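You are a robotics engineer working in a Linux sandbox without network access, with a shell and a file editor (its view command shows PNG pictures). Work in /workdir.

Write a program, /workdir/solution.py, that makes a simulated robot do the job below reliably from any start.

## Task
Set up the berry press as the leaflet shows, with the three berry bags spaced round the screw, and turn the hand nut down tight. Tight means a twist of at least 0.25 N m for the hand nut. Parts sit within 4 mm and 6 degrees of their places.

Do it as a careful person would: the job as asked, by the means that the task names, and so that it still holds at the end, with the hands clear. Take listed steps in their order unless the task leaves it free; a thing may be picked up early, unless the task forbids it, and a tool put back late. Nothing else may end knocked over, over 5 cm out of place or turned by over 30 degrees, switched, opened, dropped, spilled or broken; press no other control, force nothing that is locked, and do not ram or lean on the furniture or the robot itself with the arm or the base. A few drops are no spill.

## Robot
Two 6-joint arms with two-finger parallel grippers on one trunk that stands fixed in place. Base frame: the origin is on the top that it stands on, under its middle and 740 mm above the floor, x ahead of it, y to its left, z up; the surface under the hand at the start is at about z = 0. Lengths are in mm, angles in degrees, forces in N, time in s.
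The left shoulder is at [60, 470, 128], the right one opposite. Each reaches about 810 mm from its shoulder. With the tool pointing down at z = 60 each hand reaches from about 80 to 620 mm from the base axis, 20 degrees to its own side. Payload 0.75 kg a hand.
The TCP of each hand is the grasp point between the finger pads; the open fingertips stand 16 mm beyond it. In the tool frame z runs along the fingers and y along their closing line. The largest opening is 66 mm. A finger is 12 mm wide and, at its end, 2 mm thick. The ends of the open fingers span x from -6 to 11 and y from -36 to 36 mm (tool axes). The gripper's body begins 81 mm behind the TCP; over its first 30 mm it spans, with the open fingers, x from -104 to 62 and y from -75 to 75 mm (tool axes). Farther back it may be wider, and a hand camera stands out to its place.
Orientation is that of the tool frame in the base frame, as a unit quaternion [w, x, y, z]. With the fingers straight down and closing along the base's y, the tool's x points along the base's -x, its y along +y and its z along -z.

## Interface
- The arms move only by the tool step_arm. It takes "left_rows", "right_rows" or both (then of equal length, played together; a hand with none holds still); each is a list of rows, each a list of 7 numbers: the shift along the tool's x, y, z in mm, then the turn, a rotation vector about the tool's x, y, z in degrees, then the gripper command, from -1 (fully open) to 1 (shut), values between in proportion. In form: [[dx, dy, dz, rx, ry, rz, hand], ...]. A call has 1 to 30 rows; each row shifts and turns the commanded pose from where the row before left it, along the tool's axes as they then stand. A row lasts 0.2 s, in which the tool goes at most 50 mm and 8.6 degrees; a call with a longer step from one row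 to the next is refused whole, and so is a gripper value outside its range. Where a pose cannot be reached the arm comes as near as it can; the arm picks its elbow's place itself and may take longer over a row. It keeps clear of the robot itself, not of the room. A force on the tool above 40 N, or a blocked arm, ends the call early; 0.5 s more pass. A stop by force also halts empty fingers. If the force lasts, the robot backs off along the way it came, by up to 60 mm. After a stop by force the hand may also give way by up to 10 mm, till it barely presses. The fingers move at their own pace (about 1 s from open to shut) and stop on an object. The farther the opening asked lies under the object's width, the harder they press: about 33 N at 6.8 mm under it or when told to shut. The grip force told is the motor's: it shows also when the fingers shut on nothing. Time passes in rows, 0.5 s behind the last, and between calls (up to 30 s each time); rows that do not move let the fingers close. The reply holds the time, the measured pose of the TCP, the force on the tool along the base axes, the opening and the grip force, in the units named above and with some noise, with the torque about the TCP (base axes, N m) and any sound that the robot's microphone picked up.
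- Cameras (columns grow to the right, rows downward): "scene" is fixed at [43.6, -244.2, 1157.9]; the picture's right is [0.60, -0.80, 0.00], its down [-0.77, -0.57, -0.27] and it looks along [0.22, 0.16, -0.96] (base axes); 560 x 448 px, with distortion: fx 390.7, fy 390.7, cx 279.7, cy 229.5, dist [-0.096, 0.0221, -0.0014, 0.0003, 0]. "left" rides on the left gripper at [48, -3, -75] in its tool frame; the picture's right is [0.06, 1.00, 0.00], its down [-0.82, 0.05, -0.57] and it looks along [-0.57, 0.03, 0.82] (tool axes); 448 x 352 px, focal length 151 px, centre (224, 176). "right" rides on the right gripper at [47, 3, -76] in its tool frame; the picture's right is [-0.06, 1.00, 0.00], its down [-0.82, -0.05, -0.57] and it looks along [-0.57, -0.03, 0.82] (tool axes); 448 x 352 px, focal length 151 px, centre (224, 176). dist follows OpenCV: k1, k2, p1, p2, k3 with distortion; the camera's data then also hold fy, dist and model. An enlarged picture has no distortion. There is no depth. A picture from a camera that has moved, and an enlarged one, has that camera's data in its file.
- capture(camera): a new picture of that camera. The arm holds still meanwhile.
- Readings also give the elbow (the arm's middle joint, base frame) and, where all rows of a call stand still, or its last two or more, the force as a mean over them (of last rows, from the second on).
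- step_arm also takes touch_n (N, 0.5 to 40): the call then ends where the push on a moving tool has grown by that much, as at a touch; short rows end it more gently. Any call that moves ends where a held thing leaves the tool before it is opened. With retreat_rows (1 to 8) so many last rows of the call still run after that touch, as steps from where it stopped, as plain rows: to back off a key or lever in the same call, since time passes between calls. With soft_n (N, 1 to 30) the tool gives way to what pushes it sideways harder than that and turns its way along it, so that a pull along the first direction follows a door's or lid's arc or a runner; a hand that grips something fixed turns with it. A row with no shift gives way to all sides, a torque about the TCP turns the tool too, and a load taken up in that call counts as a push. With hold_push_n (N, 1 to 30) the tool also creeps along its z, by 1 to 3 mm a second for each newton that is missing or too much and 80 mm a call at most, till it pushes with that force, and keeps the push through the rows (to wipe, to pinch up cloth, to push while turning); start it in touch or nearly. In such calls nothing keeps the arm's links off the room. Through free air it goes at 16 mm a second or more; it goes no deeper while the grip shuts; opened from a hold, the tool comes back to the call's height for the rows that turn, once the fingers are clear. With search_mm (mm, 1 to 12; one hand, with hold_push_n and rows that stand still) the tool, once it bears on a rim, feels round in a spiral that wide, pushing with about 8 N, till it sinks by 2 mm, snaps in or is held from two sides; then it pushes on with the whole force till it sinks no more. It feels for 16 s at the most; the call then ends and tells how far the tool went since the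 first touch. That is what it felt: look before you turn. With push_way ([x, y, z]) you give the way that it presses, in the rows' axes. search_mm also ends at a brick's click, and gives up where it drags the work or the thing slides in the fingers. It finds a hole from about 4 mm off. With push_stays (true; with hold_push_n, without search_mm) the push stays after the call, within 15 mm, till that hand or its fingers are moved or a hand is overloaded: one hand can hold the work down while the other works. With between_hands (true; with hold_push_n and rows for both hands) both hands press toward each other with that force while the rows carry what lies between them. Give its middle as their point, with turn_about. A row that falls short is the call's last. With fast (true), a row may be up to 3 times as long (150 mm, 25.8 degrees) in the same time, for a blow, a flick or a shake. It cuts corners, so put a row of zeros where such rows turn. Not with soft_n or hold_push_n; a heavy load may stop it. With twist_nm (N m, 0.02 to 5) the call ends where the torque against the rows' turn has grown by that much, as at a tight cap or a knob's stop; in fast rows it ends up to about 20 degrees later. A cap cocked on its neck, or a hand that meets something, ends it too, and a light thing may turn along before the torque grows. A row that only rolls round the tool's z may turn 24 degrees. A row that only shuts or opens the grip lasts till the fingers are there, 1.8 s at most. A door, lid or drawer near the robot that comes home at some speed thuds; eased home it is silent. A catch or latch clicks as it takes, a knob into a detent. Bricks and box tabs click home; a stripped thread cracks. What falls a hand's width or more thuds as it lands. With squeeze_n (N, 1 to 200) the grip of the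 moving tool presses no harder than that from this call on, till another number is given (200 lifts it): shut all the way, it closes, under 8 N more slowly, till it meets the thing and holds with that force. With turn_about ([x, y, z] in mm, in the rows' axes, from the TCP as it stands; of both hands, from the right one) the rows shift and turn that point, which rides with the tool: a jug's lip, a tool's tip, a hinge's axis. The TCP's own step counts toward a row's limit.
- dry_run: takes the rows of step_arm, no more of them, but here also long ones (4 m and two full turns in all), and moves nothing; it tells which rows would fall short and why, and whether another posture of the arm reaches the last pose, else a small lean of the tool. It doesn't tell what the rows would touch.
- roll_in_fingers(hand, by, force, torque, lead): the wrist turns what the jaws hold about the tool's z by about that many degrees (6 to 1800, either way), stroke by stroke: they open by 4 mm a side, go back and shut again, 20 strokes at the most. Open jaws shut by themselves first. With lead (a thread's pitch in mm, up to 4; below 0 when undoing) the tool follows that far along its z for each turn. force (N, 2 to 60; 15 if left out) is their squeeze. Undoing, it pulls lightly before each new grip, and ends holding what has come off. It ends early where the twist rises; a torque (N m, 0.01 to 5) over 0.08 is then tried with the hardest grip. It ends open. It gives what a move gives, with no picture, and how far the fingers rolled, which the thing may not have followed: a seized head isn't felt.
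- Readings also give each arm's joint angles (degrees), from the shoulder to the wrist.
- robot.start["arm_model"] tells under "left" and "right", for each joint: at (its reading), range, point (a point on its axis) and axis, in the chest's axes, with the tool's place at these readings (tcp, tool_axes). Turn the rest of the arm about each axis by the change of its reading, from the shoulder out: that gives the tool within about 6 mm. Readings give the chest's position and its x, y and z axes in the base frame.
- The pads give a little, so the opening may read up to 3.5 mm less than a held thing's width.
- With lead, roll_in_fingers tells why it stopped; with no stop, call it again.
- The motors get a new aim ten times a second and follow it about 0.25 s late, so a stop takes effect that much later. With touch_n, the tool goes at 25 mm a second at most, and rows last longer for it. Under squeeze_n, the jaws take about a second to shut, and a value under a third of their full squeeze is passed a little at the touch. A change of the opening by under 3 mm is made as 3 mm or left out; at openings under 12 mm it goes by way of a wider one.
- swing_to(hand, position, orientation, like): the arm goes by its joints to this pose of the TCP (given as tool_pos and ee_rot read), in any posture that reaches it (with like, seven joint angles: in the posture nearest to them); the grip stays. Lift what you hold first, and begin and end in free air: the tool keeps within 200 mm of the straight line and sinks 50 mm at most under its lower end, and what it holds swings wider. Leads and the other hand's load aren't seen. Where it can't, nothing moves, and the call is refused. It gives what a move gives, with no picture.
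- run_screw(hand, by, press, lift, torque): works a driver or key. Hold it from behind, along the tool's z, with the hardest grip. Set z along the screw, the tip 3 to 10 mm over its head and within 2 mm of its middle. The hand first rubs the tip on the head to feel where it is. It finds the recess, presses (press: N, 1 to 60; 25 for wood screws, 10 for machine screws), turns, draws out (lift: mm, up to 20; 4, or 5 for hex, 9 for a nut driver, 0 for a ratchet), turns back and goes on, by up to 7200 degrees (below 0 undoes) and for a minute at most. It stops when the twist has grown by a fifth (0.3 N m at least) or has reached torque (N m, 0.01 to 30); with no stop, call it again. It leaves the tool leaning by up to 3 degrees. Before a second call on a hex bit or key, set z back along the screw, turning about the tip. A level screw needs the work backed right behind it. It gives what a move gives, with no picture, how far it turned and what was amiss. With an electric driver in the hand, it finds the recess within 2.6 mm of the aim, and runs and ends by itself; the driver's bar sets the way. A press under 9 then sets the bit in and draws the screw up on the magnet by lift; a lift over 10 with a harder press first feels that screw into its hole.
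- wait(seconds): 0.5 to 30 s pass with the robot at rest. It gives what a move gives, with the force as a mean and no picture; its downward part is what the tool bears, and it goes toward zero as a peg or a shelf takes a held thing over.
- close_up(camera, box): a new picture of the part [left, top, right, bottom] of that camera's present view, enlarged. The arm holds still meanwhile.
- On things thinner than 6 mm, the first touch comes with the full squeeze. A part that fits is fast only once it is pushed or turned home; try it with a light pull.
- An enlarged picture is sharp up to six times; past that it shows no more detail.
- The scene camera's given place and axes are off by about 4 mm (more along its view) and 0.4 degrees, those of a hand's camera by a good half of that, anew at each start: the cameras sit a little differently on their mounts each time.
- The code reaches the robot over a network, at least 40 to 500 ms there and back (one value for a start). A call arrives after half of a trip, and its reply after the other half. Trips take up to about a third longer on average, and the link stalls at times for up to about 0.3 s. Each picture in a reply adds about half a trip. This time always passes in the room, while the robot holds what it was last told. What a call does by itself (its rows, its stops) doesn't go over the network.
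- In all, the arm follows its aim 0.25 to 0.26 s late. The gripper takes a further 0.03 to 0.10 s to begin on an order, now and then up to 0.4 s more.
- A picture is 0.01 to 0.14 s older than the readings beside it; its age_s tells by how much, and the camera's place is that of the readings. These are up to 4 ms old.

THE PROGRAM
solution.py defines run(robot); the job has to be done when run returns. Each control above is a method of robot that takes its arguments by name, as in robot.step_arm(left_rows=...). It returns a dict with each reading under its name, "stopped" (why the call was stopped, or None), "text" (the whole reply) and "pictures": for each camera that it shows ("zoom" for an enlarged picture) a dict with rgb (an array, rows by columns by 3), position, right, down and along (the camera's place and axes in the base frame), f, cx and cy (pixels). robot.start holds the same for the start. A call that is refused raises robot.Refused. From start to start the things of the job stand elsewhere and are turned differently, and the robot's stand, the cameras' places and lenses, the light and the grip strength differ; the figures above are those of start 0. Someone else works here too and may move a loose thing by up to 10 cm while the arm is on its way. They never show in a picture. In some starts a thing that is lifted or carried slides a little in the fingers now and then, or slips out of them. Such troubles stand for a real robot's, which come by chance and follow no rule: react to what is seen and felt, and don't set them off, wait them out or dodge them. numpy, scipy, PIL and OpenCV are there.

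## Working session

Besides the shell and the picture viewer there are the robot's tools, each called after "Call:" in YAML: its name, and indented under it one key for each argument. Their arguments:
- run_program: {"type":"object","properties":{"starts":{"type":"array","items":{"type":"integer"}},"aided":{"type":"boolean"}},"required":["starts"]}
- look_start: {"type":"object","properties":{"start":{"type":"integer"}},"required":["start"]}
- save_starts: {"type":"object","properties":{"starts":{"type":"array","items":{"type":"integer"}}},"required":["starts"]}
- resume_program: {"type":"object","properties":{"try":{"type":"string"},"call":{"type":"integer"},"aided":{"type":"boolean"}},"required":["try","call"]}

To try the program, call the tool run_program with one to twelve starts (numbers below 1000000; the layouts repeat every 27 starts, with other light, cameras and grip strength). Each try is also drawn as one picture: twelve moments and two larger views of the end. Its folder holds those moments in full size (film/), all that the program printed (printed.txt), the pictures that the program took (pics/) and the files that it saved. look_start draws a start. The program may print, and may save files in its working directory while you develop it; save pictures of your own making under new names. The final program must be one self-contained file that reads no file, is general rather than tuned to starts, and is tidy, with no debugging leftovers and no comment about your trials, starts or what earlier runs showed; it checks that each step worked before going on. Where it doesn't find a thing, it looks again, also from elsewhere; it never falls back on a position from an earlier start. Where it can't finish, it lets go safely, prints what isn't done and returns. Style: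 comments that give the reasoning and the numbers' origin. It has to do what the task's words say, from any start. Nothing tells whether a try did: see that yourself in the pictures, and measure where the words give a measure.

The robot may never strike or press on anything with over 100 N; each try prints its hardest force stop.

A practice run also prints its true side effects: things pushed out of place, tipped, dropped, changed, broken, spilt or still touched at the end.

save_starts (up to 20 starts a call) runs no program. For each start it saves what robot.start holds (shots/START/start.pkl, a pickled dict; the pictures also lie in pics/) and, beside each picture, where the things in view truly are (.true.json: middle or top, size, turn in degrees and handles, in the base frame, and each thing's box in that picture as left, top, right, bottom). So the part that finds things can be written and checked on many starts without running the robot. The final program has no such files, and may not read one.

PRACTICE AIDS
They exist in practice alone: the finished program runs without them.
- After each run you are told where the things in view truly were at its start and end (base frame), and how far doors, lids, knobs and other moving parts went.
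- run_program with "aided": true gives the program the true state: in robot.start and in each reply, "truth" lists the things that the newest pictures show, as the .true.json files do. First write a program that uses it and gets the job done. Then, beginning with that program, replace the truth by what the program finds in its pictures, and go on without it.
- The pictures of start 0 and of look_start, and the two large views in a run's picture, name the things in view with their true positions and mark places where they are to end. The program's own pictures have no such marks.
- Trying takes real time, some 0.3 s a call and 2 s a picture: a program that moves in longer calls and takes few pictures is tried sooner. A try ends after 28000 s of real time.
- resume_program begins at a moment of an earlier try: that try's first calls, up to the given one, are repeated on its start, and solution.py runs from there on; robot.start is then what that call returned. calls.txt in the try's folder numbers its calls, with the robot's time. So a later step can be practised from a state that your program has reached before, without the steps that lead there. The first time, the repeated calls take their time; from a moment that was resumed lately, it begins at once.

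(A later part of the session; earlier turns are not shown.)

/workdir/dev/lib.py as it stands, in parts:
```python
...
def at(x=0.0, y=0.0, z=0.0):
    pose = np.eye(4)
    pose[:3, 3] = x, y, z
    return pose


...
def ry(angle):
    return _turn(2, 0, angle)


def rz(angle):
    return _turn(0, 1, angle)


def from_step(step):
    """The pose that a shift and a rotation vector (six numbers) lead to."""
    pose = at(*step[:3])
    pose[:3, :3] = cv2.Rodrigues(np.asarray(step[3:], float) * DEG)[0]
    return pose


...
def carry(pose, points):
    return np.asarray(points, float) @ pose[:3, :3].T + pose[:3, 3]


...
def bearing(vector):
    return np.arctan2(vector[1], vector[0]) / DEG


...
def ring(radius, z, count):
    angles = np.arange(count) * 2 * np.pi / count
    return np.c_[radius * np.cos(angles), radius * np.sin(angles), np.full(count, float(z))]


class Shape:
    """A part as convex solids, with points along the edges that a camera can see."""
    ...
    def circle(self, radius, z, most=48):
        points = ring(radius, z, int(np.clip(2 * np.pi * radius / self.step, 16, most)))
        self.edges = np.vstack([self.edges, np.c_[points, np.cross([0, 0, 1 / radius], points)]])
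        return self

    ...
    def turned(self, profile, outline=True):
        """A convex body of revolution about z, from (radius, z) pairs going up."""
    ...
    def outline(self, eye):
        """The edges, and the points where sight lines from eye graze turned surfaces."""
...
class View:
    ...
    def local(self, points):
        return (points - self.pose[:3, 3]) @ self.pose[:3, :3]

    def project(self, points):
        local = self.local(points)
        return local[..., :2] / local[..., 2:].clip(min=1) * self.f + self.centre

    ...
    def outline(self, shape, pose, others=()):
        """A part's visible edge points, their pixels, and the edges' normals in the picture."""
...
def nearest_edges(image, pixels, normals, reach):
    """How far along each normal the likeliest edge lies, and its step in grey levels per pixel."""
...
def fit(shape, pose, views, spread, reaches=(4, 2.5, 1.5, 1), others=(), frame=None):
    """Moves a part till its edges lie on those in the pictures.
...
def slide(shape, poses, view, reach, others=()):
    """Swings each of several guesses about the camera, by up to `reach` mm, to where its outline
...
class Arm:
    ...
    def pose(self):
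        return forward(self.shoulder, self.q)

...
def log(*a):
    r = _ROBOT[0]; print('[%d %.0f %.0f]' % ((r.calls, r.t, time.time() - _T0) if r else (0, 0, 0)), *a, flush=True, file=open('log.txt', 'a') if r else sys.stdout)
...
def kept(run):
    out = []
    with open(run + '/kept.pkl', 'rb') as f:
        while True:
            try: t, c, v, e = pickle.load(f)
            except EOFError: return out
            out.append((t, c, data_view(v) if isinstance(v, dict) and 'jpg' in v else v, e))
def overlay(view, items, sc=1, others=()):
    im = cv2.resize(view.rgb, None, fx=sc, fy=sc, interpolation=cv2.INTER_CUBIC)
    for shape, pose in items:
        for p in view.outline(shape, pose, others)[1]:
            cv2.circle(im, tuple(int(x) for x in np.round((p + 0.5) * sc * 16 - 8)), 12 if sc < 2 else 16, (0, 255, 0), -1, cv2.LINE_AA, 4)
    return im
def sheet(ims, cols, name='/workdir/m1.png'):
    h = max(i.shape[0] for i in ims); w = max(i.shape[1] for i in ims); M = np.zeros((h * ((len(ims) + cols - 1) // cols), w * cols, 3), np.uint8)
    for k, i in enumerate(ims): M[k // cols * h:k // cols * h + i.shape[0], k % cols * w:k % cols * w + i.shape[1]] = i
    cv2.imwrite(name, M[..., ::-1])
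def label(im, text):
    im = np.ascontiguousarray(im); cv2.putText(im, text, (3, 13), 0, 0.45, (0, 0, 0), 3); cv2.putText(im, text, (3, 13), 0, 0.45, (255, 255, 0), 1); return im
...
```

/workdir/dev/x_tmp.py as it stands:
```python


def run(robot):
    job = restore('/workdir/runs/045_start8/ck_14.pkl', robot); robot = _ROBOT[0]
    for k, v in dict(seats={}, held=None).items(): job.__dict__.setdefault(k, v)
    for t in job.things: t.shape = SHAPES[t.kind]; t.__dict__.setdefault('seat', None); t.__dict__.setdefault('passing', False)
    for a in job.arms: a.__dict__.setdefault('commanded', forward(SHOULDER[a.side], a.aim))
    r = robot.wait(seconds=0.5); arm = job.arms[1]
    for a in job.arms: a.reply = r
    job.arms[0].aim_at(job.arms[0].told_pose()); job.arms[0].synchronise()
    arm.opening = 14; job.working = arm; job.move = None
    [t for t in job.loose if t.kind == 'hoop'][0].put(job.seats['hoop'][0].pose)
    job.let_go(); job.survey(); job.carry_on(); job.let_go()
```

```bash
cd /workdir; cat dev/trailer.py dev/mk.sh build.sh dev/x_none.py; ls runs/047_start5 | head -50
```

```text
# ---- development only
import pickle, time, os, sys
np.set_printoptions(precision=2, suppress=True, linewidth=200)
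_ROBOT = [None]; _KEPT = []; _T0 = time.time()
class _Counting:
    def __init__(s, robot, calls=0): s._r = robot; s.calls = calls; s.t = 0; s.truth = robot.start.get('truth'); s.start = robot.start; s.Refused = robot.Refused
    def __getattr__(s, name):
        if name.startswith('_'): raise AttributeError(name)
        f = getattr(s._r, name)
        def g(**kw):
            r = f(**kw); s.calls += 1; s.t = r.get('time_s', s.t)
            if getattr(s, '_talk', 0): log('TEXT', name, r['text'][:s._talk])
            if r.get('truth'): s.truth = r['truth']
            for k in r:
                if 'sound' in k or 'hear' in k or 'micro' in k: log('SOUND', k, r[k])
            return r
        return g
def log(*a):
    r = _ROBOT[0]; print('[%d %.0f %.0f]' % ((r.calls, r.t, time.time() - _T0) if r else (0, 0, 0)), *a, flush=True, file=open('log.txt', 'a') if r else sys.stdout)
def view_data(v):
    return dict(jpg=cv2.imencode('.png', v.rgb)[1], **{k: x for k, x in v.__dict__.items() if k not in ('rgb', 'fingers')})
def data_view(d):
    v = View.__new__(View); v.__dict__.update(d); v.rgb = cv2.imdecode(d['jpg'], 1); del v.jpg
    v.fingers = [s.moved(v.tool) for s in finger_solids(v.gap)] if 'tool' in d else []
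    return v
def keep(tag, view, *extra):
    if _ROBOT[0] is None: return
    with open('kept.pkl', 'ab') as f: pickle.dump((tag, _ROBOT[0].calls, view_data(view) if isinstance(view, View) else view, extra), f)
def kept(run):
    out = []
    with open(run + '/kept.pkl', 'rb') as f:
        while True:
            try: t, c, v, e = pickle.load(f)
            except EOFError: return out
            out.append((t, c, data_view(v) if isinstance(v, dict) and 'jpg' in v else v, e))
def overlay(view, items, sc=1, others=()):
    im = cv2.resize(view.rgb, None, fx=sc, fy=sc, interpolation=cv2.INTER_CUBIC)
    for shape, pose in items:
        for p in view.outline(shape, pose, others)[1]:
            cv2.circle(im, tuple(int(x) for x in np.round((p + 0.5) * sc * 16 - 8)), 12 if sc < 2 else 16, (0, 255, 0), -1, cv2.LINE_AA, 4)
    return im
def sheet(ims, cols, name='/workdir/m1.png'):
    h = max(i.shape[0] for i in ims); w = max(i.shape[1] for i in ims); M = np.zeros((h * ((len(ims) + cols - 1) // cols), w * cols, 3), np.uint8)
    for k, i in enumerate(ims): M[k // cols * h:k // cols * h + i.shape[0], k % cols * w:k % cols * w + i.shape[1]] = i
    cv2.imwrite(name, M[..., ::-1])
def label(im, text):
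    im = np.ascontiguousarray(im); cv2.putText(im, text, (3, 13), 0, 0.45, (0, 0, 0), 3); cv2.putText(im, text, (3, 13), 0, 0.45, (255, 255, 0), 1); return im
class _P(pickle.Pickler):
    def persistent_id(s, o): return 'robot' if isinstance(o, _Counting) else None
class _U(pickle.Unpickler):
    def persistent_load(s, i): return _ROBOT[0]
    def find_class(s, m, n): return globals()[n] if n in globals() and (m in ('<run_path>', 'lib', '__main__')) else super().find_class(m, n)
def checkpoint(name, state):
    r = _ROBOT[0]
    if r is None: return
    import types; m = sys.modules[__name__] = types.ModuleType(__name__); m.__dict__.update(globals())
    with open('ck_%s.pkl' % name, 'wb') as f: _P(f).dump((r.calls, r.t, r.truth, state))
    log('CHECKPOINT', name, r.calls)
def restore(path, robot=None):
    if robot is not None: _ROBOT[0] = _Counting(robot)
    with open(path, 'rb') as f: calls, t, truth, state = _U(f).load()
    if robot is not None: _ROBOT[0].calls, _ROBOT[0].t, _ROBOT[0].truth = calls, t, truth
    return state
def true_miss(kind, pose):
    r = _ROBOT[0]; m = carry(pose, SHAPES[kind].middle)
    ts = [t for t in (r.truth or []) if kind in t['name']] if r else []
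    if not ts: return ''
    t = min(ts, key=lambda t: norm(m - t['centre'])); return 'T%s%s' % ((t['centre'] - m).round().astype(int), ' tilt %d/%.0f' % (t['tilt'], lean(pose)) if t['tilt'] > 1 or lean(pose) > 1.5 else '')
#!/bin/bash
# mk.sh RUN CK 'code' : builds a solution that resumes from a checkpoint
cd /workdir
cat > dev/x_tmp.py <<EOF


def run(robot):
    job = restore('/workdir/runs/$1/ck_$2.pkl', robot); robot = _ROBOT[0]
    for k, v in dict(seats={}, held=None).items(): job.__dict__.setdefault(k, v)
    for t in job.things: t.shape = SHAPES[t.kind]; t.__dict__.setdefault('seat', None); t.__dict__.setdefault('passing', False)
    for a in job.arms: a.__dict__.setdefault('commanded', forward(SHOULDER[a.side], a.aim))
    $3
EOF
./build.sh dev/x_tmp.py; grep "CHECKPOINT $2" runs/$1/log.txt
#!/bin/bash
# build.sh final | build.sh dev/exp.py
cd /workdir
if [ "$1" = final ]; then cat src/*.py | grep -v '#DBG' > solution.py
else cat src/*.py dev/trailer.py > dev/lib.py; cat dev/lib.py $1 > solution.py; fi
python3 -m py_compile solution.py && wc -l solution.py
calls.txt
ck_00.pkl
ck_01.pkl
ck_02.pkl
ck_03.pkl
ck_04.pkl
ck_05.pkl
ck_06.pkl
ck_07.pkl
ck_08.pkl
ck_09.pkl
ck_10.pkl
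ck_11.pkl
ck_12.pkl
ck_13.pkl
ck_14.pkl
ck_15.pkl
ck_16.pkl
ck_17.pkl
film
film.png
kept.pkl
log.txt
pics
printed.txt
solution.py
```

```bash
cd /workdir; awk '/CHECKPOINT 17/{f=1} f' runs/047_start13/log.txt | cut -c1-200 | tail -52; for r in 047_start10 040_start2 040_start11 040_start12 040_start18 039_start1 039_start3; do echo $r; grep -E "stop |wrench" runs/$r/log.txt | cut -c1-120; done
```

```text
[1379 2372 2836]   gap 57.6 23.9 [0.59 0.25 1.46]
[1383 2381 2855]   found 0.86 [-0.87 -0.19 -0.05 -0.04  0.14  0.59] 
[1384 2383 2859]   gap 57.6 24.4 [-0.36  0.17  1.94]
[1388 2393 2879]   found 0.88 [-0.64 -0.05 -0.17 -0.01  0.09  0.69] 
[1389 2395 2883]   gap 57.6 24.1 [-0.72  0.14  2.39]
[1393 2404 2904]   found 0.87 [-0.73  0.07  0.23  0.06  0.19  1.16] 
[1394 2406 2908]   gap 57.6 23.8 [-0.99  0.35  0.3 ]
[1398 2416 2928]   found 0.84 [-0.99 -0.15 -0.44 -0.02  0.29  1.16] 
[1399 2418 2932]   gap 57.6 23.7 [-1.35  0.25  3.23]
[1403 2427 2954]   found 0.89 [-0.79  0.    0.12 -0.06  0.29  0.61] 
[1404 2430 2958]   gap 57.6 23.8 [-0.89  0.07  2.22]
[1408 2439 2978]   found 0.88 [-0.7  -0.18  0.1   0.03  0.21  0.4 ] 
[1409 2441 2982]   gap 57.6 24.1 [-0.25  0.15  1.31]
[1413 2450 3001]   found 0.85 [-0.85 -0.02  0.03 -0.08  0.27  0.36] 
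[1414 2453 3006]   gap 57.6 24.2 [-0.81  0.26 -0.29]
[1418 2462 3026]   found 0.89 [-0.65 -0.07 -0.01 -0.06  0.27 -0.74] 
[1419 2464 3031]   gap 57.6 23.7 [-1.39  0.25  0.92]
[1423 2473 3050]   found 0.86 [-0.75 -0.09  0.08  0.08 -0.06 -0.63] 
[1424 2476 3054]   gap 57.6 23.6 [0.79 0.18 1.9 ]
[1428 2485 3074]   found 0.89 [-0.85 -0.11 -0.23 -0.06  0.13 -0.17] 
[1429 2487 3079]   gap 57.6 23.6 [0.16 0.02 1.53]
[1433 2496 3101]   found 0.89 [-0.92 -0.18  0.21  0.04  0.15 -0.41] 
[1434 2498 3105]   gap 57.6 24.3 [-0.04  0.13  0.92]
[1438 2508 3127]   found 0.91 [-0.64  0.04 -0.25 -0.17  0.18 -0.33] 
[1439 2510 3132]   gap 57.6 23.8 [0.08 0.04 3.96]
[1440 2512 3139]   stop the left arm was stopped: stopped in row 6 (left hand): the torque grew by the amount asked; the commanded pose is now the measured one
[1441 2513 3144]     wrench -0.16 57.6
[1444 2515 3148]   found 0.88 [-0.82 -0.3   0.14 -0.01  0.29 -0.21] 
[1445 2518 3152]   gap 57.6 23.5 [-0.06  0.19  3.73]
[1446 2519 3156]   stop the left arm was stopped: stopped in row 4 (left hand): the torque grew by the amount asked; the commanded pose is now the measured one
[1447 2520 3160]     wrench -0.21 57.6
[1450 2522 3164]   found 0.86 [-0.74 -0.25  0.02  0.01  0.15 -0.47] 
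[1451 2525 3168]   gap 57.6 23.2 [ 0.74 -0.12  5.89]
[1452 2527 3177]   stop the left arm was stopped: stopped in row 9 (left hand): the held thing left the tool; the commanded pose is now the measured one
[1453 2528 3181]     wrench -0.12 31.0
[1456 2531 3185]   found 0.72 [-0.82 -0.59  0.41 -0.26  0.25  2.41] 
[1457 2533 3188]   gap 31.4 24.2 [ 0.16 -0.31  5.11]
[1457 2533 3188] MISHAP the fingers shut to 31 mm on the nut
[1463 2545 3199]   found 0.66 [-0.82 -0.39  0.19 -0.13 -0.06 -0.3 ] 
[1465 2548 3201]     miss [ 0.78 -0.75  0.15]
[1466 2550 3205]   gap 31.7 24.1 [-0.13  0.71  0.06]
[1466 2550 3205] MISHAP the fingers shut to 32 mm on the nut
[1472 2562 3216]   found 0.64 [-0.97 -0.3   0.04 -0.05  0.02 -0.24] 
[1474 2565 3218]     miss [ 0.99 -0.47 -0.38]
[1475 2567 3221]   gap 31.7 24.3 [-0.05  0.96 -1.97]
[1475 2567 3221] MISHAP the fingers shut to 32 mm on the nut
[1481 2579 3232]   found 0.68 [-0.53 -0.47 -0.38 -0.03 -0.05 -0.47] 
[1483 2582 3235]     miss [-0.17  0.41  0.81]
[1484 2584 3238]   gap 31.7 23.6 [-0.08  0.76  0.59]
[1484 2584 3238] MISHAP the fingers shut to 32 mm on the nut
[1488 2592 3247] GAVE UP too much has gone wrong
[1489 2592 3248] END False 11
047_start10
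[901 1444 1869]   stop the right arm was stopped: stopped in row 6 (right hand): the torque grew by the amount asked; th
[902 1445 1872]     wrench -0.06 57.2
[903 1446 1877]     wrench 0.39 57.2
[904 1448 1883]     wrench 0.60 57.4
040_start2
[725 1374 1844]   stop the left arm was stopped: stopped in row 3 (left hand): the torque grew by the amount asked; the 
[726 1375 1848]     wrench 0.29 57.4
[727 1377 1852]     wrench 0.28 57.4
[728 1378 1857]     wrench 0.36 57.4
[729 1380 1861]     wrench 0.39 57.4
[730 1381 1866]     wrench 0.51 57.4
040_start11
[995 1478 1912]   stop the right arm was stopped: stopped in row 4 (right hand): the torque grew by the amount asked; th
[996 1480 1915]     wrench 0.30 57.6
[997 1481 1920]     wrench 0.34 57.4
[998 1482 1925]     wrench 0.38 57.4
[999 1484 1930]     wrench 0.41 57.4
[1000 1485 1934]     wrench 0.48 57.4
040_start12
[746 1454 1822]   stop the left arm was stopped: stopped in row 6 (left hand): the torque grew by the amount asked; the 
[747 1455 1825]     wrench -0.08 57.4
[748 1457 1830]     wrench 0.47 57.4
040_start18
[769 1352 1772]   stop the left arm was stopped: stopped in row 4 (left hand): the torque grew by the amount asked; the 
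[770 1353 1775]     wrench 0.35 57.6
[771 1355 1779]     wrench 0.47 57.6
039_start1
[727 1121 1475]   stop the left arm was stopped: stopped in row 6 (left hand): the torque grew by the amount asked; the 
[728 1122 1478]     wrench 0.31 57.6
[729 1124 1481]     wrench 0.60 57.6
039_start3
[1281 1750 2105]   stop the left arm was stopped: stopped in row 5 (left hand): the torque grew by the amount asked; the
[1282 1751 2108]     wrench 0.03 57.4
[1283 1752 2112]     wrench 0.39 57.4
[1284 1754 2118]     wrench 0.48 57.4
```

```bash
cd /workdir; cut -c1-230 runs/047_start0/log.txt | head -75; tail -30 runs/047_start0/printed.txt | cut -c1-200; cat dev/show.py
```

```text
[8 14 12] first left [300 -68  30] 0.6853396 [-74.13  21.83  48.21  15.9  101.62  28.51] share 0.87 [295.56 -83.72  -5.17   0.36   0.07  27.38]
[10 20 18] cal left [-55.29  34.52  35.18 -15.3   87.68 166.76] share 0.87 [ 4.08 -5.73  0.96 -0.34 -0.61  0.08]
[12 22 20] cal left [-51.04   4.05  87.09 -18.93  53.35 146.56] share 0.86 [-0.94 -0.09 -0.31  0.29  0.31 -0.18]
[14 25 24] cal left [-72.3    7.91  72.85  17.34  67.65 115.5 ] share 0.83 [ 0.57  0.13  0.19 -0.04 -0.14  0.02]
[16 31 29] cal left [-57.55  31.67  38.34 -10.12 104.1   18.88] share 0.81 [-0.02  0.11  0.22 -0.05  0.02  0.07]
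[18 34 32] cal left [-55.3   11.21  68.67 -13.96  87.35   7.98] share 0.85 [-0.02  0.34  0.25  0.08 -0.03  0.07]
[20 38 37] cal left [-47.39  34.31  45.47 -39.39  91.64 -87.71] share 0.83 [ 0.16  0.07  0.43  0.39  0.12 -0.05]
[22 42 40] cal left [ -68.72    6.15   74.05   -7.18   66.27 -123.28] share 0.87 [-0.02 -0.01 -0.1   0.04  0.31  0.03]
[24 44 42] cal left [ -74.87   34.6    29.44    3.77   94.43 -134.57] share 0.89 [ 0.07  0.09 -0.43  0.04  0.04  0.02]
[26 48 45] cal left [ -79.2   -11.1   110.71   17.55   31.72 -152.6 ] share 0.90 [-0.3   0.18  0.05  0.13  0.12  0.05]
[28 52 48] cal left [ -34.57    6.86   94.4   -55.33   57.89 -153.12] share 0.87 [ 0.49  0.06  0.67  0.09 -0.12  0.01]
[33 64 58] first right [280 -40  30] 0.77651125 [ 64.48  25.01  47.8    2.81 112.83  33.7 ] share 0.90 [279.54 -50.09   0.89   5.84   0.18  28.14]
[35 70 64] cal right [ 67.09 -29.1  122.4   -2.68  46.01 135.39] share 0.91 [ 1.91 -4.78  1.98 -0.77 -0.7  -0.47]
[37 74 68] cal right [ 15.27  -4.65  98.72  50.35  82.69 122.12] share 0.88 [-2.56  2.27 -0.13  0.52  0.27 -0.19]
[39 77 70] cal right [ 29.44  29.68  43.42  42.75 112.51 120.44] share 0.85 [-0.46  1.95  0.79  0.22  0.13  0.13]
[41 81 75] cal right [ 90.56  -1.99  93.46 -23.18  84.47  96.22] share 0.90 [-1.21  1.51  0.05  0.13  0.01 -0.02]
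[43 88 81] cal right [102.03 -23.76 119.78 -53.57  78.94 -61.84] share 0.89 [ 0.53  2.11  1.48  0.13 -0.14  0.03]
[45 91 83] cal right [ 58.67 -18.34 100.33 -11.25  72.8  -91.63] share 0.88 [ 0.94 -1.59 -0.15 -0.14  0.02 -0.08]
[47 95 87] cal right [  79.17   16.28   64.79  -28.73   93.83 -138.55] share 0.88 [-0.05  0.03 -0.73  0.05 -0.12  0.02]
[49 98 90] cal right [  27.32    6.7    75.81   24.27   88.93 -143.77] share 0.90 [-0.23 -0.51  0.57 -0.04  0.04  0.06]
[51 101 92] cal right [  39.07   35.89   35.2    19.85  111.44 -152.01] share 0.89 [ 0.95 -0.12  0.9   0.    0.02  0.28]
[53 105 96] cal right [  34.58  -41.11  132.31   26.35   43.77 -164.91] share 0.90 [ 0.62 -2.62 -0.24 -0.18  0.11 -0.29]
[53 105 96] rms [0.36 0.61 0.36 0.09 0.09 0.12] [-0.75 -0.06 -0.08  0.07  0.02  0.37  2.05  2.6  -0.7  -0.17  0.22  0.13 -1.47 -0.75 -0.44 -0.17  0.2   0.38 -0.01 -0.05 -3.34  3.95  1.21 -0.14  0.55 -0.43  0.04 -0.08 -0.04  1.48  
 -0.03 -9.06 -3.44 -1.03] [289.1  -90.94   0.     0.     0.   170.34]
[152 205 202] survey 19 of 19 []
[152 205 203] things leaflet [635.  78. 128.] rack [366. 165.  12.] plate [ 557. -404.   10.] ram [ 395. -301.   29.] hoop [ 244. -503.    7.] nut [ 213. -261.   14.] bag [467. 140.  25.] bag [479. 320.  25.] bag [468.  33.  25.] 
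[152 205 203] CHECKPOINT 00 152
[152 205 203] MOVE plate [ 557. -404.   10.] right ([0.0, 0.0, 14.0], 0, 35) 0 12.2 False
[155 226 215]   found 0.93 [ 0.57 -0.61 -0.28  0.04 -0.03  0.  ] T[12  8  0]
[157 229 217]     miss [-0.    0.49 -0.95]
[158 231 218]   gap 23.9 33.0 [-0.53  0.61 -2.01]
[161 239 226]   in hand 0.93 [-0.24  0.69  0.71 -0.17 -0.21  0.09] T[9 5 0]
[163 240 228]   in hand 0.89 [ 0.02  0.02  0.02 -0.02  0.04  0.01] T[8 4 0]
[164 240 228]   pan 0.83 61 [-0.19 -0.67 -0.02]
[166 245 232]     miss [-0.31 -0.28  8.06]
[167 247 234]   entry [ 0.92 -0.79 -7.76]
[168 251 238]   seated [ 0.64 -0.33 -0.23]
[171 254 242]   found 0.92 [ 0.34  0.74  0.58  0.1  -0.08  0.02] T[8 4 0]
[171 254 242] CHECKPOINT 01 171
[171 254 243] MOVE bag [468.  33.  25.] right ([0, 0, 31], 0, 30) 1 3.2 False
[173 259 247]   found 0.80 [ 0.15  1.58 -0.52  0.1   0.09 -0.01] T[7 6 0]
[175 262 248]     miss [-0.29 -0.22 -3.01]
[176 264 250]     miss [-0.92  0.16 -1.59]
[177 266 252]   gap 42.2 4.2 [-0.63 -0.92 -4.66]
[178 270 255] MISHAP the right arm was stopped: stopped in row 9 (right hand): the held thing left the tool; the commanded pose is now the measured one
[280 375 357] survey 18 of 18 []
[280 375 358] things leaflet [634.  80. 129.] rack [366. 165.  12.] ram [ 395. -301.   29.] hoop [ 244. -503.    7.] nut [ 213. -261.   14.] bag [448.  74.  25.] bag [478. 320.  25.] bag [467. 139.  25.] stave [103. 233.  55.] sta
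[280 375 358] MOVE bag [448.  74.  25.] right ([0, 0, 31], 0, 30) 1 7.0 False
[282 395 371]   found 0.58 [-7.79  5.83 -0.61 -0.02 -0.    0.  ] T[15  6 -3] tilt 95/0
[284 398 373]     miss [ 0.05 -0.19 -0.32]
[285 400 375]   gap 51.7 2.6 [-0.16 -0.35 -2.74]
[285 400 375] MISHAP the fingers shut to 52 mm on the bag
[387 503 478] survey 18 of 18 []
[387 503 478] things leaflet [642.  79. 129.] rack [364. 167.  12.] ram [ 396. -301.   28.] hoop [ 244. -503.    7.] nut [ 213. -261.   14.] bag [446.  76.  24.] bag [479. 320.  25.] bag [465. 141.  26.] stave [198. 125.  54.] sta
[387 503 479] MOVE bag [446.  76.  24.] right ([0, 0, 31], 0, -30) 1 8.9 False
[390 526 493]   found 0.54 [ 3.03 -2.44  5.92  0.01  0.01 -0.01] T[11  8 -9] tilt 95/0
[392 529 495]     miss [-0.89 -0.03 -3.3 ]
[393 530 496]     miss [-0.22 -0.52 -4.12]
[394 532 497]     miss [-1.39  0.96  0.03]
[395 534 499]   gap 50.5 4.0 [-0.3   0.72 -0.45]
[395 534 499] MISHAP the fingers shut to 50 mm on the bag
[497 638 606] survey 18 of 18 []
[497 638 607] things leaflet [641.  81. 129.] rack [364. 167.  12.] ram [ 395. -300.   29.] hoop [ 244. -503.    7.] nut [ 213. -261.   14.] bag [446.  75.  25.] bag [469. 137.  25.] bag [479. 320.  25.] stave [481. 218.  55.] sta
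[497 638 608] MOVE bag [469. 137.  25.] right ([0, 0, 31], 0, -45) 1 11.8 False
[499 660 622]   found 0.76 [-7.32 -6.57  1.13  0.09 -0.07  0.01] T[ 5  1 -1]
[501 664 624]     miss [ 0.72 -1.09 -4.45]
[502 665 625]     miss [-1.52 -0.98 -5.96]
[503 667 627]     miss [ 0.31  0.13 -0.44]
[504 670 628]   gap 40.7 3.7 [ 0.21 -0.08 -7.9 ]
[507 676 636]   in hand 0.82 [-0.85  1.43  0.54 -0.38  0.49 -0.39] T[9 4 1]
[509 678 639]   in hand 0.86 [ 0.37  0.01 -0.5  -0.01  0.09 -0.01] T[9 4 0]
[510 678 639]   pan 0.80 122 [0.03 0.04 0.33]
[512 683 643]     miss [1.23 0.34 8.9 ]
[513 685 645]     miss [ 0.6  -0.91  7.48]
[514 688 648]     miss [ 0.08 -0.58  7.96]
Mishap: the right arm was stopped: stopped in row 9 (right hand): the held thing left the tool; the commanded pose is now the measured one.
Mishap: the fingers shut to 52 mm on the bag.
Mishap: the fingers shut to 50 mm on the bag.
Mishap: the fingers shut to 55 mm on the bag.
Mishap: the fingers shut to 52 mm on the bag.
Mishap: the fingers shut to 52 mm on the bag.
Mishap: the left hand does not get down to its grip.
Mishap: the fingers shut to 55 mm on the bag.
Mishap: the fingers shut to 54 mm on the bag.
Mishap: the fingers shut to 50 mm on the bag.
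Mishap: the fingers shut to 46 mm on the bag.
Not done: bag, stave, hoop, ram, nut, tightening the nut. Reason: too much has gone wrong.
from lib import *
import sys
run=sys.argv[1]; tags=sys.argv[2].split(','); sl=eval('slice(%s)'%sys.argv[3]) if len(sys.argv)>3 else slice(None); sc=float(sys.argv[4]) if len(sys.argv)>4 else 0.6
K=[k for k in kept('../runs/'+run) if k[0] in tags][sl]
sheet([label(cv2.resize(overlay(v,[(SHAPES[e[0]],e[1])],2),None,fx=sc/2,fy=sc/2,interpolation=cv2.INTER_AREA),'%s %d'%(t,c)) for t,c,v,e in K],int(1100/448/sc))
```

```bash
cd /workdir/dev; cat > t_b.py <<'EOF'
from lib import *
K=[k for k in kept('../runs/047_start0') if k[0]=='find' and k[3][0]=='bag']
ims=[label(v.rgb.copy(),'%d'%c) for t,c,v,e in K][:9]
sheet([cv2.resize(i,None,fx=0.85,fy=0.85,interpolation=cv2.INTER_AREA) for i in ims],3)
EOF
python3 t_b.py; grep -E "found|gap|MOVE" ../runs/047_start0/log.txt | cut -c1-150 | tail -40
```

```text
[171 254 243] MOVE bag [468.  33.  25.] right ([0, 0, 31], 0, 30) 1 3.2 False
[173 259 247]   found 0.80 [ 0.15  1.58 -0.52  0.1   0.09 -0.01] T[7 6 0]
[177 266 252]   gap 42.2 4.2 [-0.63 -0.92 -4.66]
[280 375 358] MOVE bag [448.  74.  25.] right ([0, 0, 31], 0, 30) 1 7.0 False
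[282 395 371]   found 0.58 [-7.79  5.83 -0.61 -0.02 -0.    0.  ] T[15  6 -3] tilt 95/0
[285 400 375]   gap 51.7 2.6 [-0.16 -0.35 -2.74]
[387 503 479] MOVE bag [446.  76.  24.] right ([0, 0, 31], 0, -30) 1 8.9 False
[390 526 493]   found 0.54 [ 3.03 -2.44  5.92  0.01  0.01 -0.01] T[11  8 -9] tilt 95/0
[395 534 499]   gap 50.5 4.0 [-0.3   0.72 -0.45]
[497 638 608] MOVE bag [469. 137.  25.] right ([0, 0, 31], 0, -45) 1 11.8 False
[499 660 622]   found 0.76 [-7.32 -6.57  1.13  0.09 -0.07  0.01] T[ 5  1 -1]
[504 670 628]   gap 40.7 3.7 [ 0.21 -0.08 -7.9 ]
[518 692 653]   found 0.82 [-1.08 -1.38  3.56 -0.28  0.46  0.21] T[ 8  5 -3]
[518 692 653] MOVE bag [479. 320.  25.] left ([0, 0, 31], 0, 20) 2 2.2 False
[521 700 659]   found 0.83 [-3.92  0.34 -1.14 -0.13 -0.05 -0.22] T[3 6 1]
[524 706 663]   gap 40.7 4.1 [-1.   -0.08 -3.16]
[537 728 685]   found 0.83 [ 0.31  0.26  0.69 -0.18  0.09 -0.  ] T[ 8  4 -1]
[537 728 686] MOVE bag [446.  75.  25.] left ([0, 0, 31], 0, 20) 0 2.3 False
[539 732 689]   found 0.68 [-6.05  0.17  1.68  0.09  0.01  0.01] T[10  9 -5] tilt 95/0
[542 737 693]   gap 55.1 4.0 [-0.12 -0.94 -1.74]
[644 840 803] MOVE bag [444.  72.  25.] left ([0, 0, 31], 0, 20) 0 2.4 False
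[647 860 818]   found 0.66 [-7.61  9.59 -2.71 -0.    0.01  4.84] T[12  2 -1] tilt 95/0
[650 865 822]   gap 52.1 3.8 [-1.25 -0.6  -0.58]
[752 967 933] MOVE bag [441.  79.  24.] left ([0, 0, 31], 0, 45) 0 5.2 False
[755 987 947]   found 0.67 [-12.66   7.82  -0.86   0.06   0.07  -0.  ] T[16 -3 -2] tilt 95/0
[758 992 952]   gap 52.4 3.6 [-0.63 -1.42  0.21]
[860 1095 1070] MOVE bag [448.  77.  24.] left ([0, 0, 31], 0, 20) 0 4.1 False
[863 1114 1083]   found 0.67 [ 1.05  0.92 -1.64 -0.1  -0.07  1.82] T[ 4  9 -1] tilt 95/0
[967 1221 1196] MOVE bag [446.  79.  25.] left ([0, 0, 31], 0, -30) 0 5.0 False
[970 1241 1210]   found 0.69 [ 1.93  0.04 -1.55 -0.    0.01  2.03] T[ 9  9 -2] tilt 95/0
[973 1246 1215]   gap 54.7 3.7 [ 0.76 -0.37 -0.95]
[1075 1351 1328] MOVE bag [447.  75.  24.] left ([0, 0, 31], 0, -30) 0 5.3 False
[1078 1375 1346]   found 0.78 [ 0.64 -0.01  1.08  0.    0.   -0.  ] T[ 7  9 -4] tilt 95/0
[1081 1380 1351]   gap 54.3 3.9 [-0.39  0.19 -0.27]
[1183 1484 1471] MOVE bag [445.  75.  25.] left ([0, 0, 31], 0, 45) 0 6.4 False
[1186 1505 1484]   found 0.59 [-10.99   7.89  -0.11   0.1   -0.04  -0.  ] T[19  3 -4] tilt 95/0
[1189 1510 1488]   gap 49.8 12.5 [-1.67 -0.67 -2.42]
[1291 1613 1598] MOVE bag [443.  77.  24.] right ([0, 0, 31], 0, 45) 0 7.2 False
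[1293 1633 1613]   found 0.63 [-14.54   4.84   0.55   0.04  -0.01  -0.  ] T[23  8 -4] tilt 95/0
[1296 1638 1617]   gap 46.4 5.0 [-0.55 -0.15 -1.95]
```

View /workdir/m1.png

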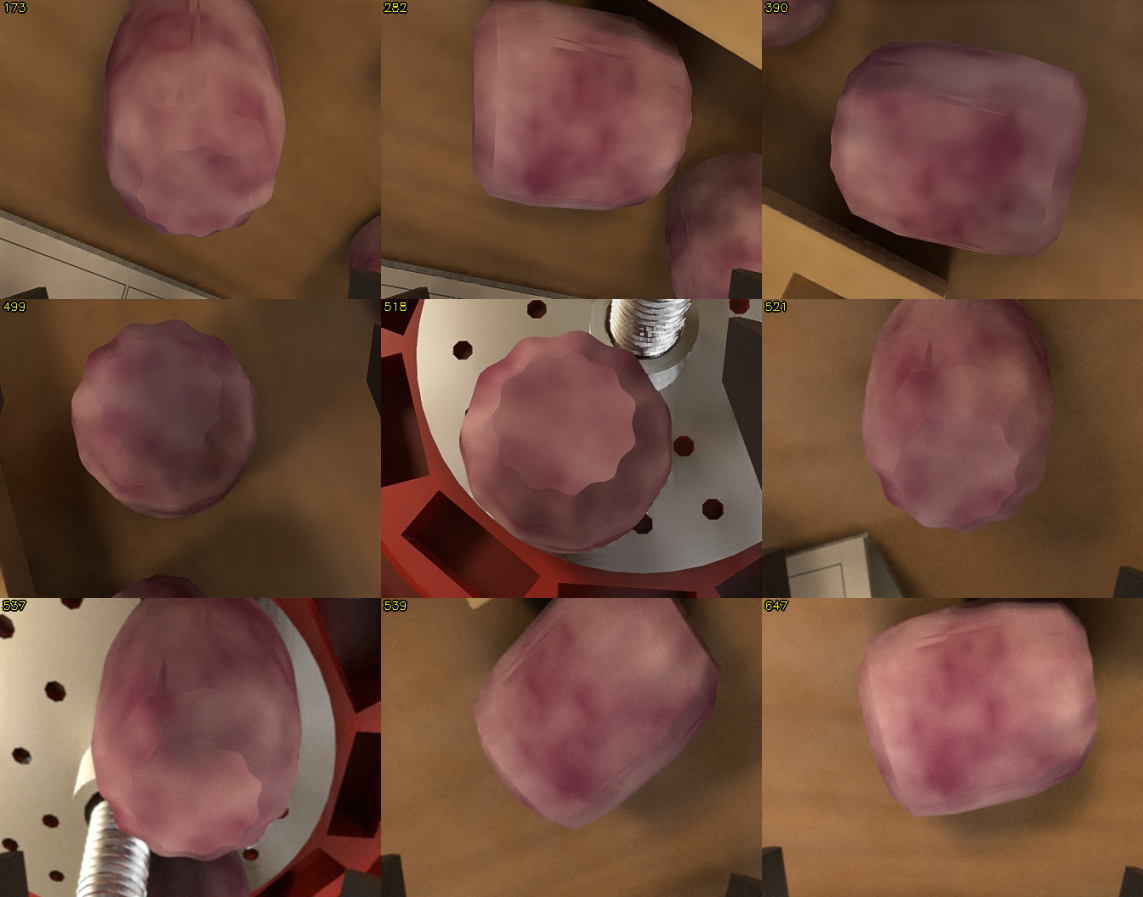

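```bash
cd /workdir/dev; cat > t_b2.py <<'EOF'
from lib import *
K=[k for k in kept('../runs/047_start0') if k[0]=='find' and k[3][0]=='bag']
ly=[k for k in K if k[1] in (282,390,539,647,755,863,970,1078,1186)]
def mk(prof):
    s=Shape(2).turned(prof); return s.circle(*prof[0]).circle(*prof[-1])
prof=[(18,0),(21,4),(21.8,12),(21.8,25),(20.3,37),(17.5,44),(12.6,50)]
S=mk(prof); ims=[]
for t,c,v,e in ly:
    m=carry(e[1],[0,0,25]); m[2]=21.5; res=[]
    for yaw in range(0,360,30):
        g=at(*m)@rz(yaw)@ry(95)@at(z=-25)
        g=slide(S,[g],v,14)[0]; mm=carry(g,[0,0,25]); eye=v.pose[:3,3]; mm=eye+(mm-eye)*(21.5-eye[2])/(mm-eye)[2]
        g=at(*mm)@rz(yaw)@ry(95)@at(z=-25)
        p,sh,n=fit(S,g,[v],[4,4,1,1,1,15],(5,3,2,1.5),(),at(*mm)); res.append((sh,yaw,p))
    res.sort(key=lambda r:-r[0]); print(c,[(round(r[0],2),r[1],round(bearing(r[2][:,2]))) for r in res[:6]])
    ims.append(label(cv2.resize(overlay(v,[(S,res[0][2])],2),None,fx=0.425,fy=0.425,interpolation=cv2.INTER_AREA),str(c)))
sheet(ims,3)
EOF
python3 t_b2.py
```

```text
282 [(np.float64(0.71), 90, 104), (np.float64(0.55), 210, -148), (np.float64(0.41), 0, 1), (np.float64(0.4), 240, -124), (np.float64(0.38), 60, 61), (np.float64(0.38), 30, 32)]
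390 [(np.float64(0.69), 120, 107), (np.float64(0.44), 0, -1), (np.float64(0.43), 60, 58), (np.float64(0.39), 30, 32), (np.float64(0.35), 270, -93), (np.float64(0.35), 180, 179)]
539 [(np.float64(0.56), 150, 147), (np.float64(0.53), 90, 90), (np.float64(0.52), 120, 114), (np.float64(0.5), 210, -153), (np.float64(0.49), 330, -30), (np.float64(0.48), 300, -61)]
647 [(np.float64(0.69), 90, 103), (np.float64(0.68), 180, -173), (np.float64(0.65), 30, 33), (np.float64(0.6), 60, 63), (np.float64(0.59), 210, -155), (np.float64(0.57), 300, -67)]
755 [(np.float64(0.54), 270, -93), (np.float64(0.54), 330, -33), (np.float64(0.53), 300, -61), (np.float64(0.52), 0, 1), (np.float64(0.52), 60, 61), (np.float64(0.52), 180, 180)]
863 [(np.float64(0.67), 120, 112), (np.float64(0.65), 210, -144), (np.float64(0.58), 240, -127), (np.float64(0.58), 90, 99), (np.float64(0.52), 150, 147), (np.float64(0.52), 300, -61)]
970 [(np.float64(0.74), 120, 111), (np.float64(0.62), 90, 105), (np.float64(0.61), 30, 30), (np.float64(0.54), 150, 151), (np.float64(0.51), 60, 59), (np.float64(0.49), 300, -66)]
1078 [(np.float64(0.76), 120, 110), (np.float64(0.64), 30, 32), (np.float64(0.55), 60, 60), (np.float64(0.52), 180, -178), (np.float64(0.51), 90, 90), (np.float64(0.51), 270, -90)]
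1186 [(np.float64(0.56), 60, 57), (np.float64(0.5), 210, -150), (np.float64(0.48), 180, 177), (np.float64(0.46), 90, 93), (np.float64(0.44), 30, 32), (np.float64(0.44), 0, -2)]
```

View /workdir/m1.png

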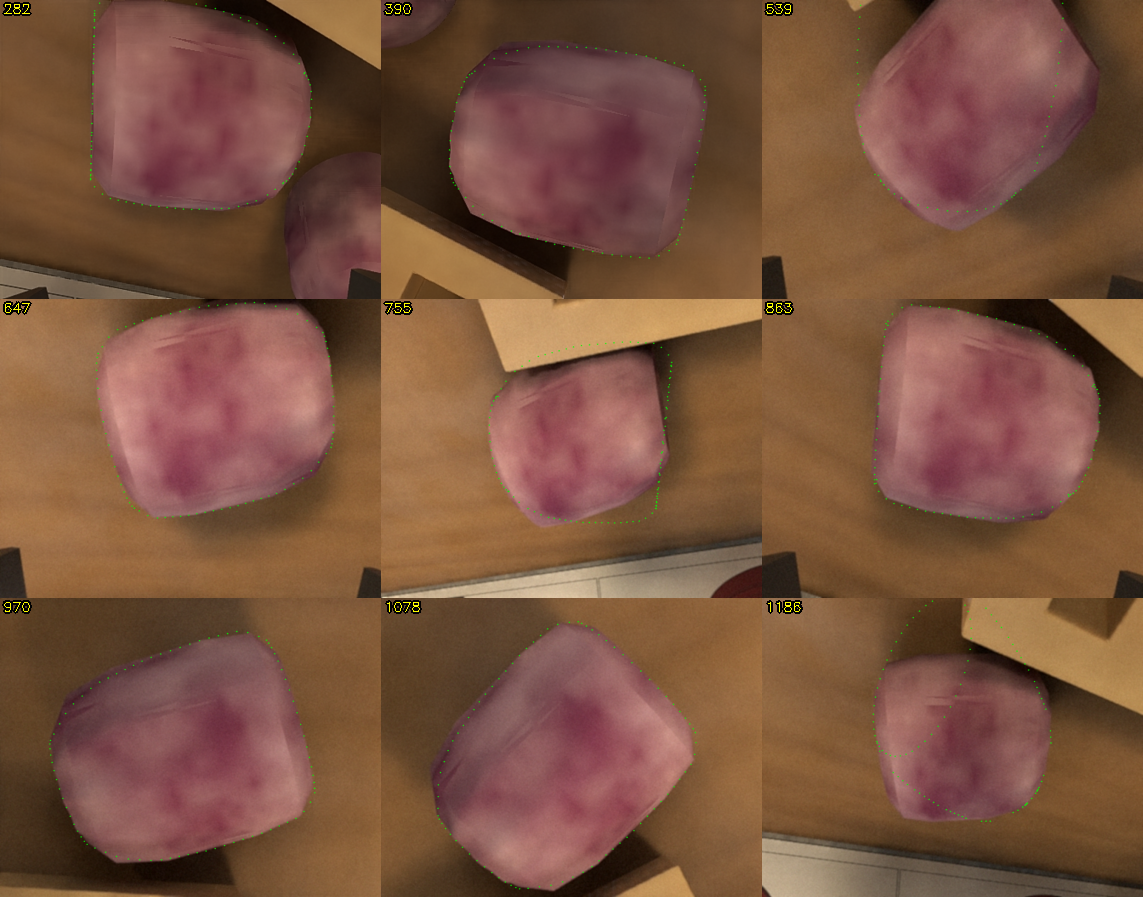

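```bash
cd /workdir/dev; cat > t_b3.py <<'EOF'
from lib import *
K=[k for k in kept('../runs/047_start0') if k[0]=='find' and k[3][0]=='bag']
ly=[k for k in K if k[1] in (282,390,647,863,970,1078)]
Z=np.array([0,4.5,12,22,30,38,44,50.]); R=np.array([18,21,21.8,21.8,21.3,20.1,17.5,12.6])
def mk(R,Z):
    prof=list(zip(R,Z)); s=Shape(2).turned(prof); return s.circle(*prof[0]).circle(*prof[-1])
S=mk(R,Z); data=[]
for t,c,v,e in ly:
    m=carry(e[1],[0,0,25]); m[2]=21.5
    g=at(*m)@rz(107)@ry(95)@at(z=-25)
    g=slide(S,[g],v,14)[0]; mm=carry(g,[0,0,25]); eye=v.pose[:3,3]; mm=eye+(mm-eye)*(21.5-eye[2])/(mm-eye)[2]
    g=at(*mm)@rz(107)@ry(95)@at(z=-25)
    p,sh,n=fit(S,g,[v],[4,4,1,1,1,15],(5,3,2,1.5),(),at(*mm)); data.append([v,p,True])
for run in ('047_start0','047_start5','047_start10','047_start13','040_start2','040_start11'):
    for t,c,v,e in kept('../runs/'+run):
        if t=='find' and e[0]=='bag' and e[1][2,3]<10 and not (run=='047_start0' and c not in (173,499,521)): data.append([v,e[1],False])
print(len(data))
# silhouette points from the colour mask
def contour(v,p):
    im=cv2.GaussianBlur(np.float32(v.rgb),(0,0),1.0); ch=np.log((im[...,2]+4)/(im[...,1]+4))
    pts,pix,nor=v.outline(S,p); sc=v.f/np.median(v.local(pts)[:,2])
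    off,sl=nearest_edges(np.dstack([ch*200]*3),pix,nor,2.5*sc)
    ok=sl>np.percentile(sl,35)
    return (pix+nor*off[:,None])[ok]
C=[contour(v,p) for v,p,_ in data]
def hull_dist(v,p,R,Z,c):
    P=v.project(carry(p,np.vstack([ring(r,z,48) for r,z in zip(R,Z)])))
    E=ConvexHull(P).equations; sc=v.f/v.local(carry(p,[0,0,25]))[2]
    return (c@E[:,:2].T+E[:,2]).max(1)/sc
for i,(v,p,_) in enumerate(data): C[i]=C[i][abs(hull_dist(v,p,R,Z,C[i]))<2.5]
def res(x):
    out=[(x[:8]-R)*0.3, [(x[8]-50)*0.5]]
    Zz=Z*x[8]/50
    for i,(v,p,l) in enumerate(data):
        s=x[9+6*i:15+6*i]; m=carry(p,[0,0,25])
        out+= [hull_dist(v,at(*m)@from_step(s)@at(*-m)@p,x[:8],Zz,C[i]), s/([5,5,1.,1.5,1.5,10] if l else [5,5,1,0.3,0.3,1])]
    return np.concatenate(out)
r=least_squares(res,np.r_[R,50,np.zeros(6*len(data))],loss='soft_l1',f_scale=0.5,max_nfev=12,diff_step=None,x_scale=1)
print(r.x[:9], np.std(r.fun)); print(r.x[9:].reshape(-1,6)[:,2].round(1))
EOF
time python3 t_b3.py
```

```text
27
[16.88 20.27 21.61 21.67 21.62 20.71 18.67 12.55 49.87] 0.31295279614087623
[ 0.1  0.9  1.7  0.5  1.2  1.2  0.1 -0.6  0.3 -0.6 -0.6 -0.1 -0.1  0.  -1.1  0.5  0.2 -0.5 -0.5  0.2  0.6  0.1 -1.1  0.4  0.9 -0.7 -1.2]
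real	0m28.440s
user	0m29.122s
sys	0m0.636s
```

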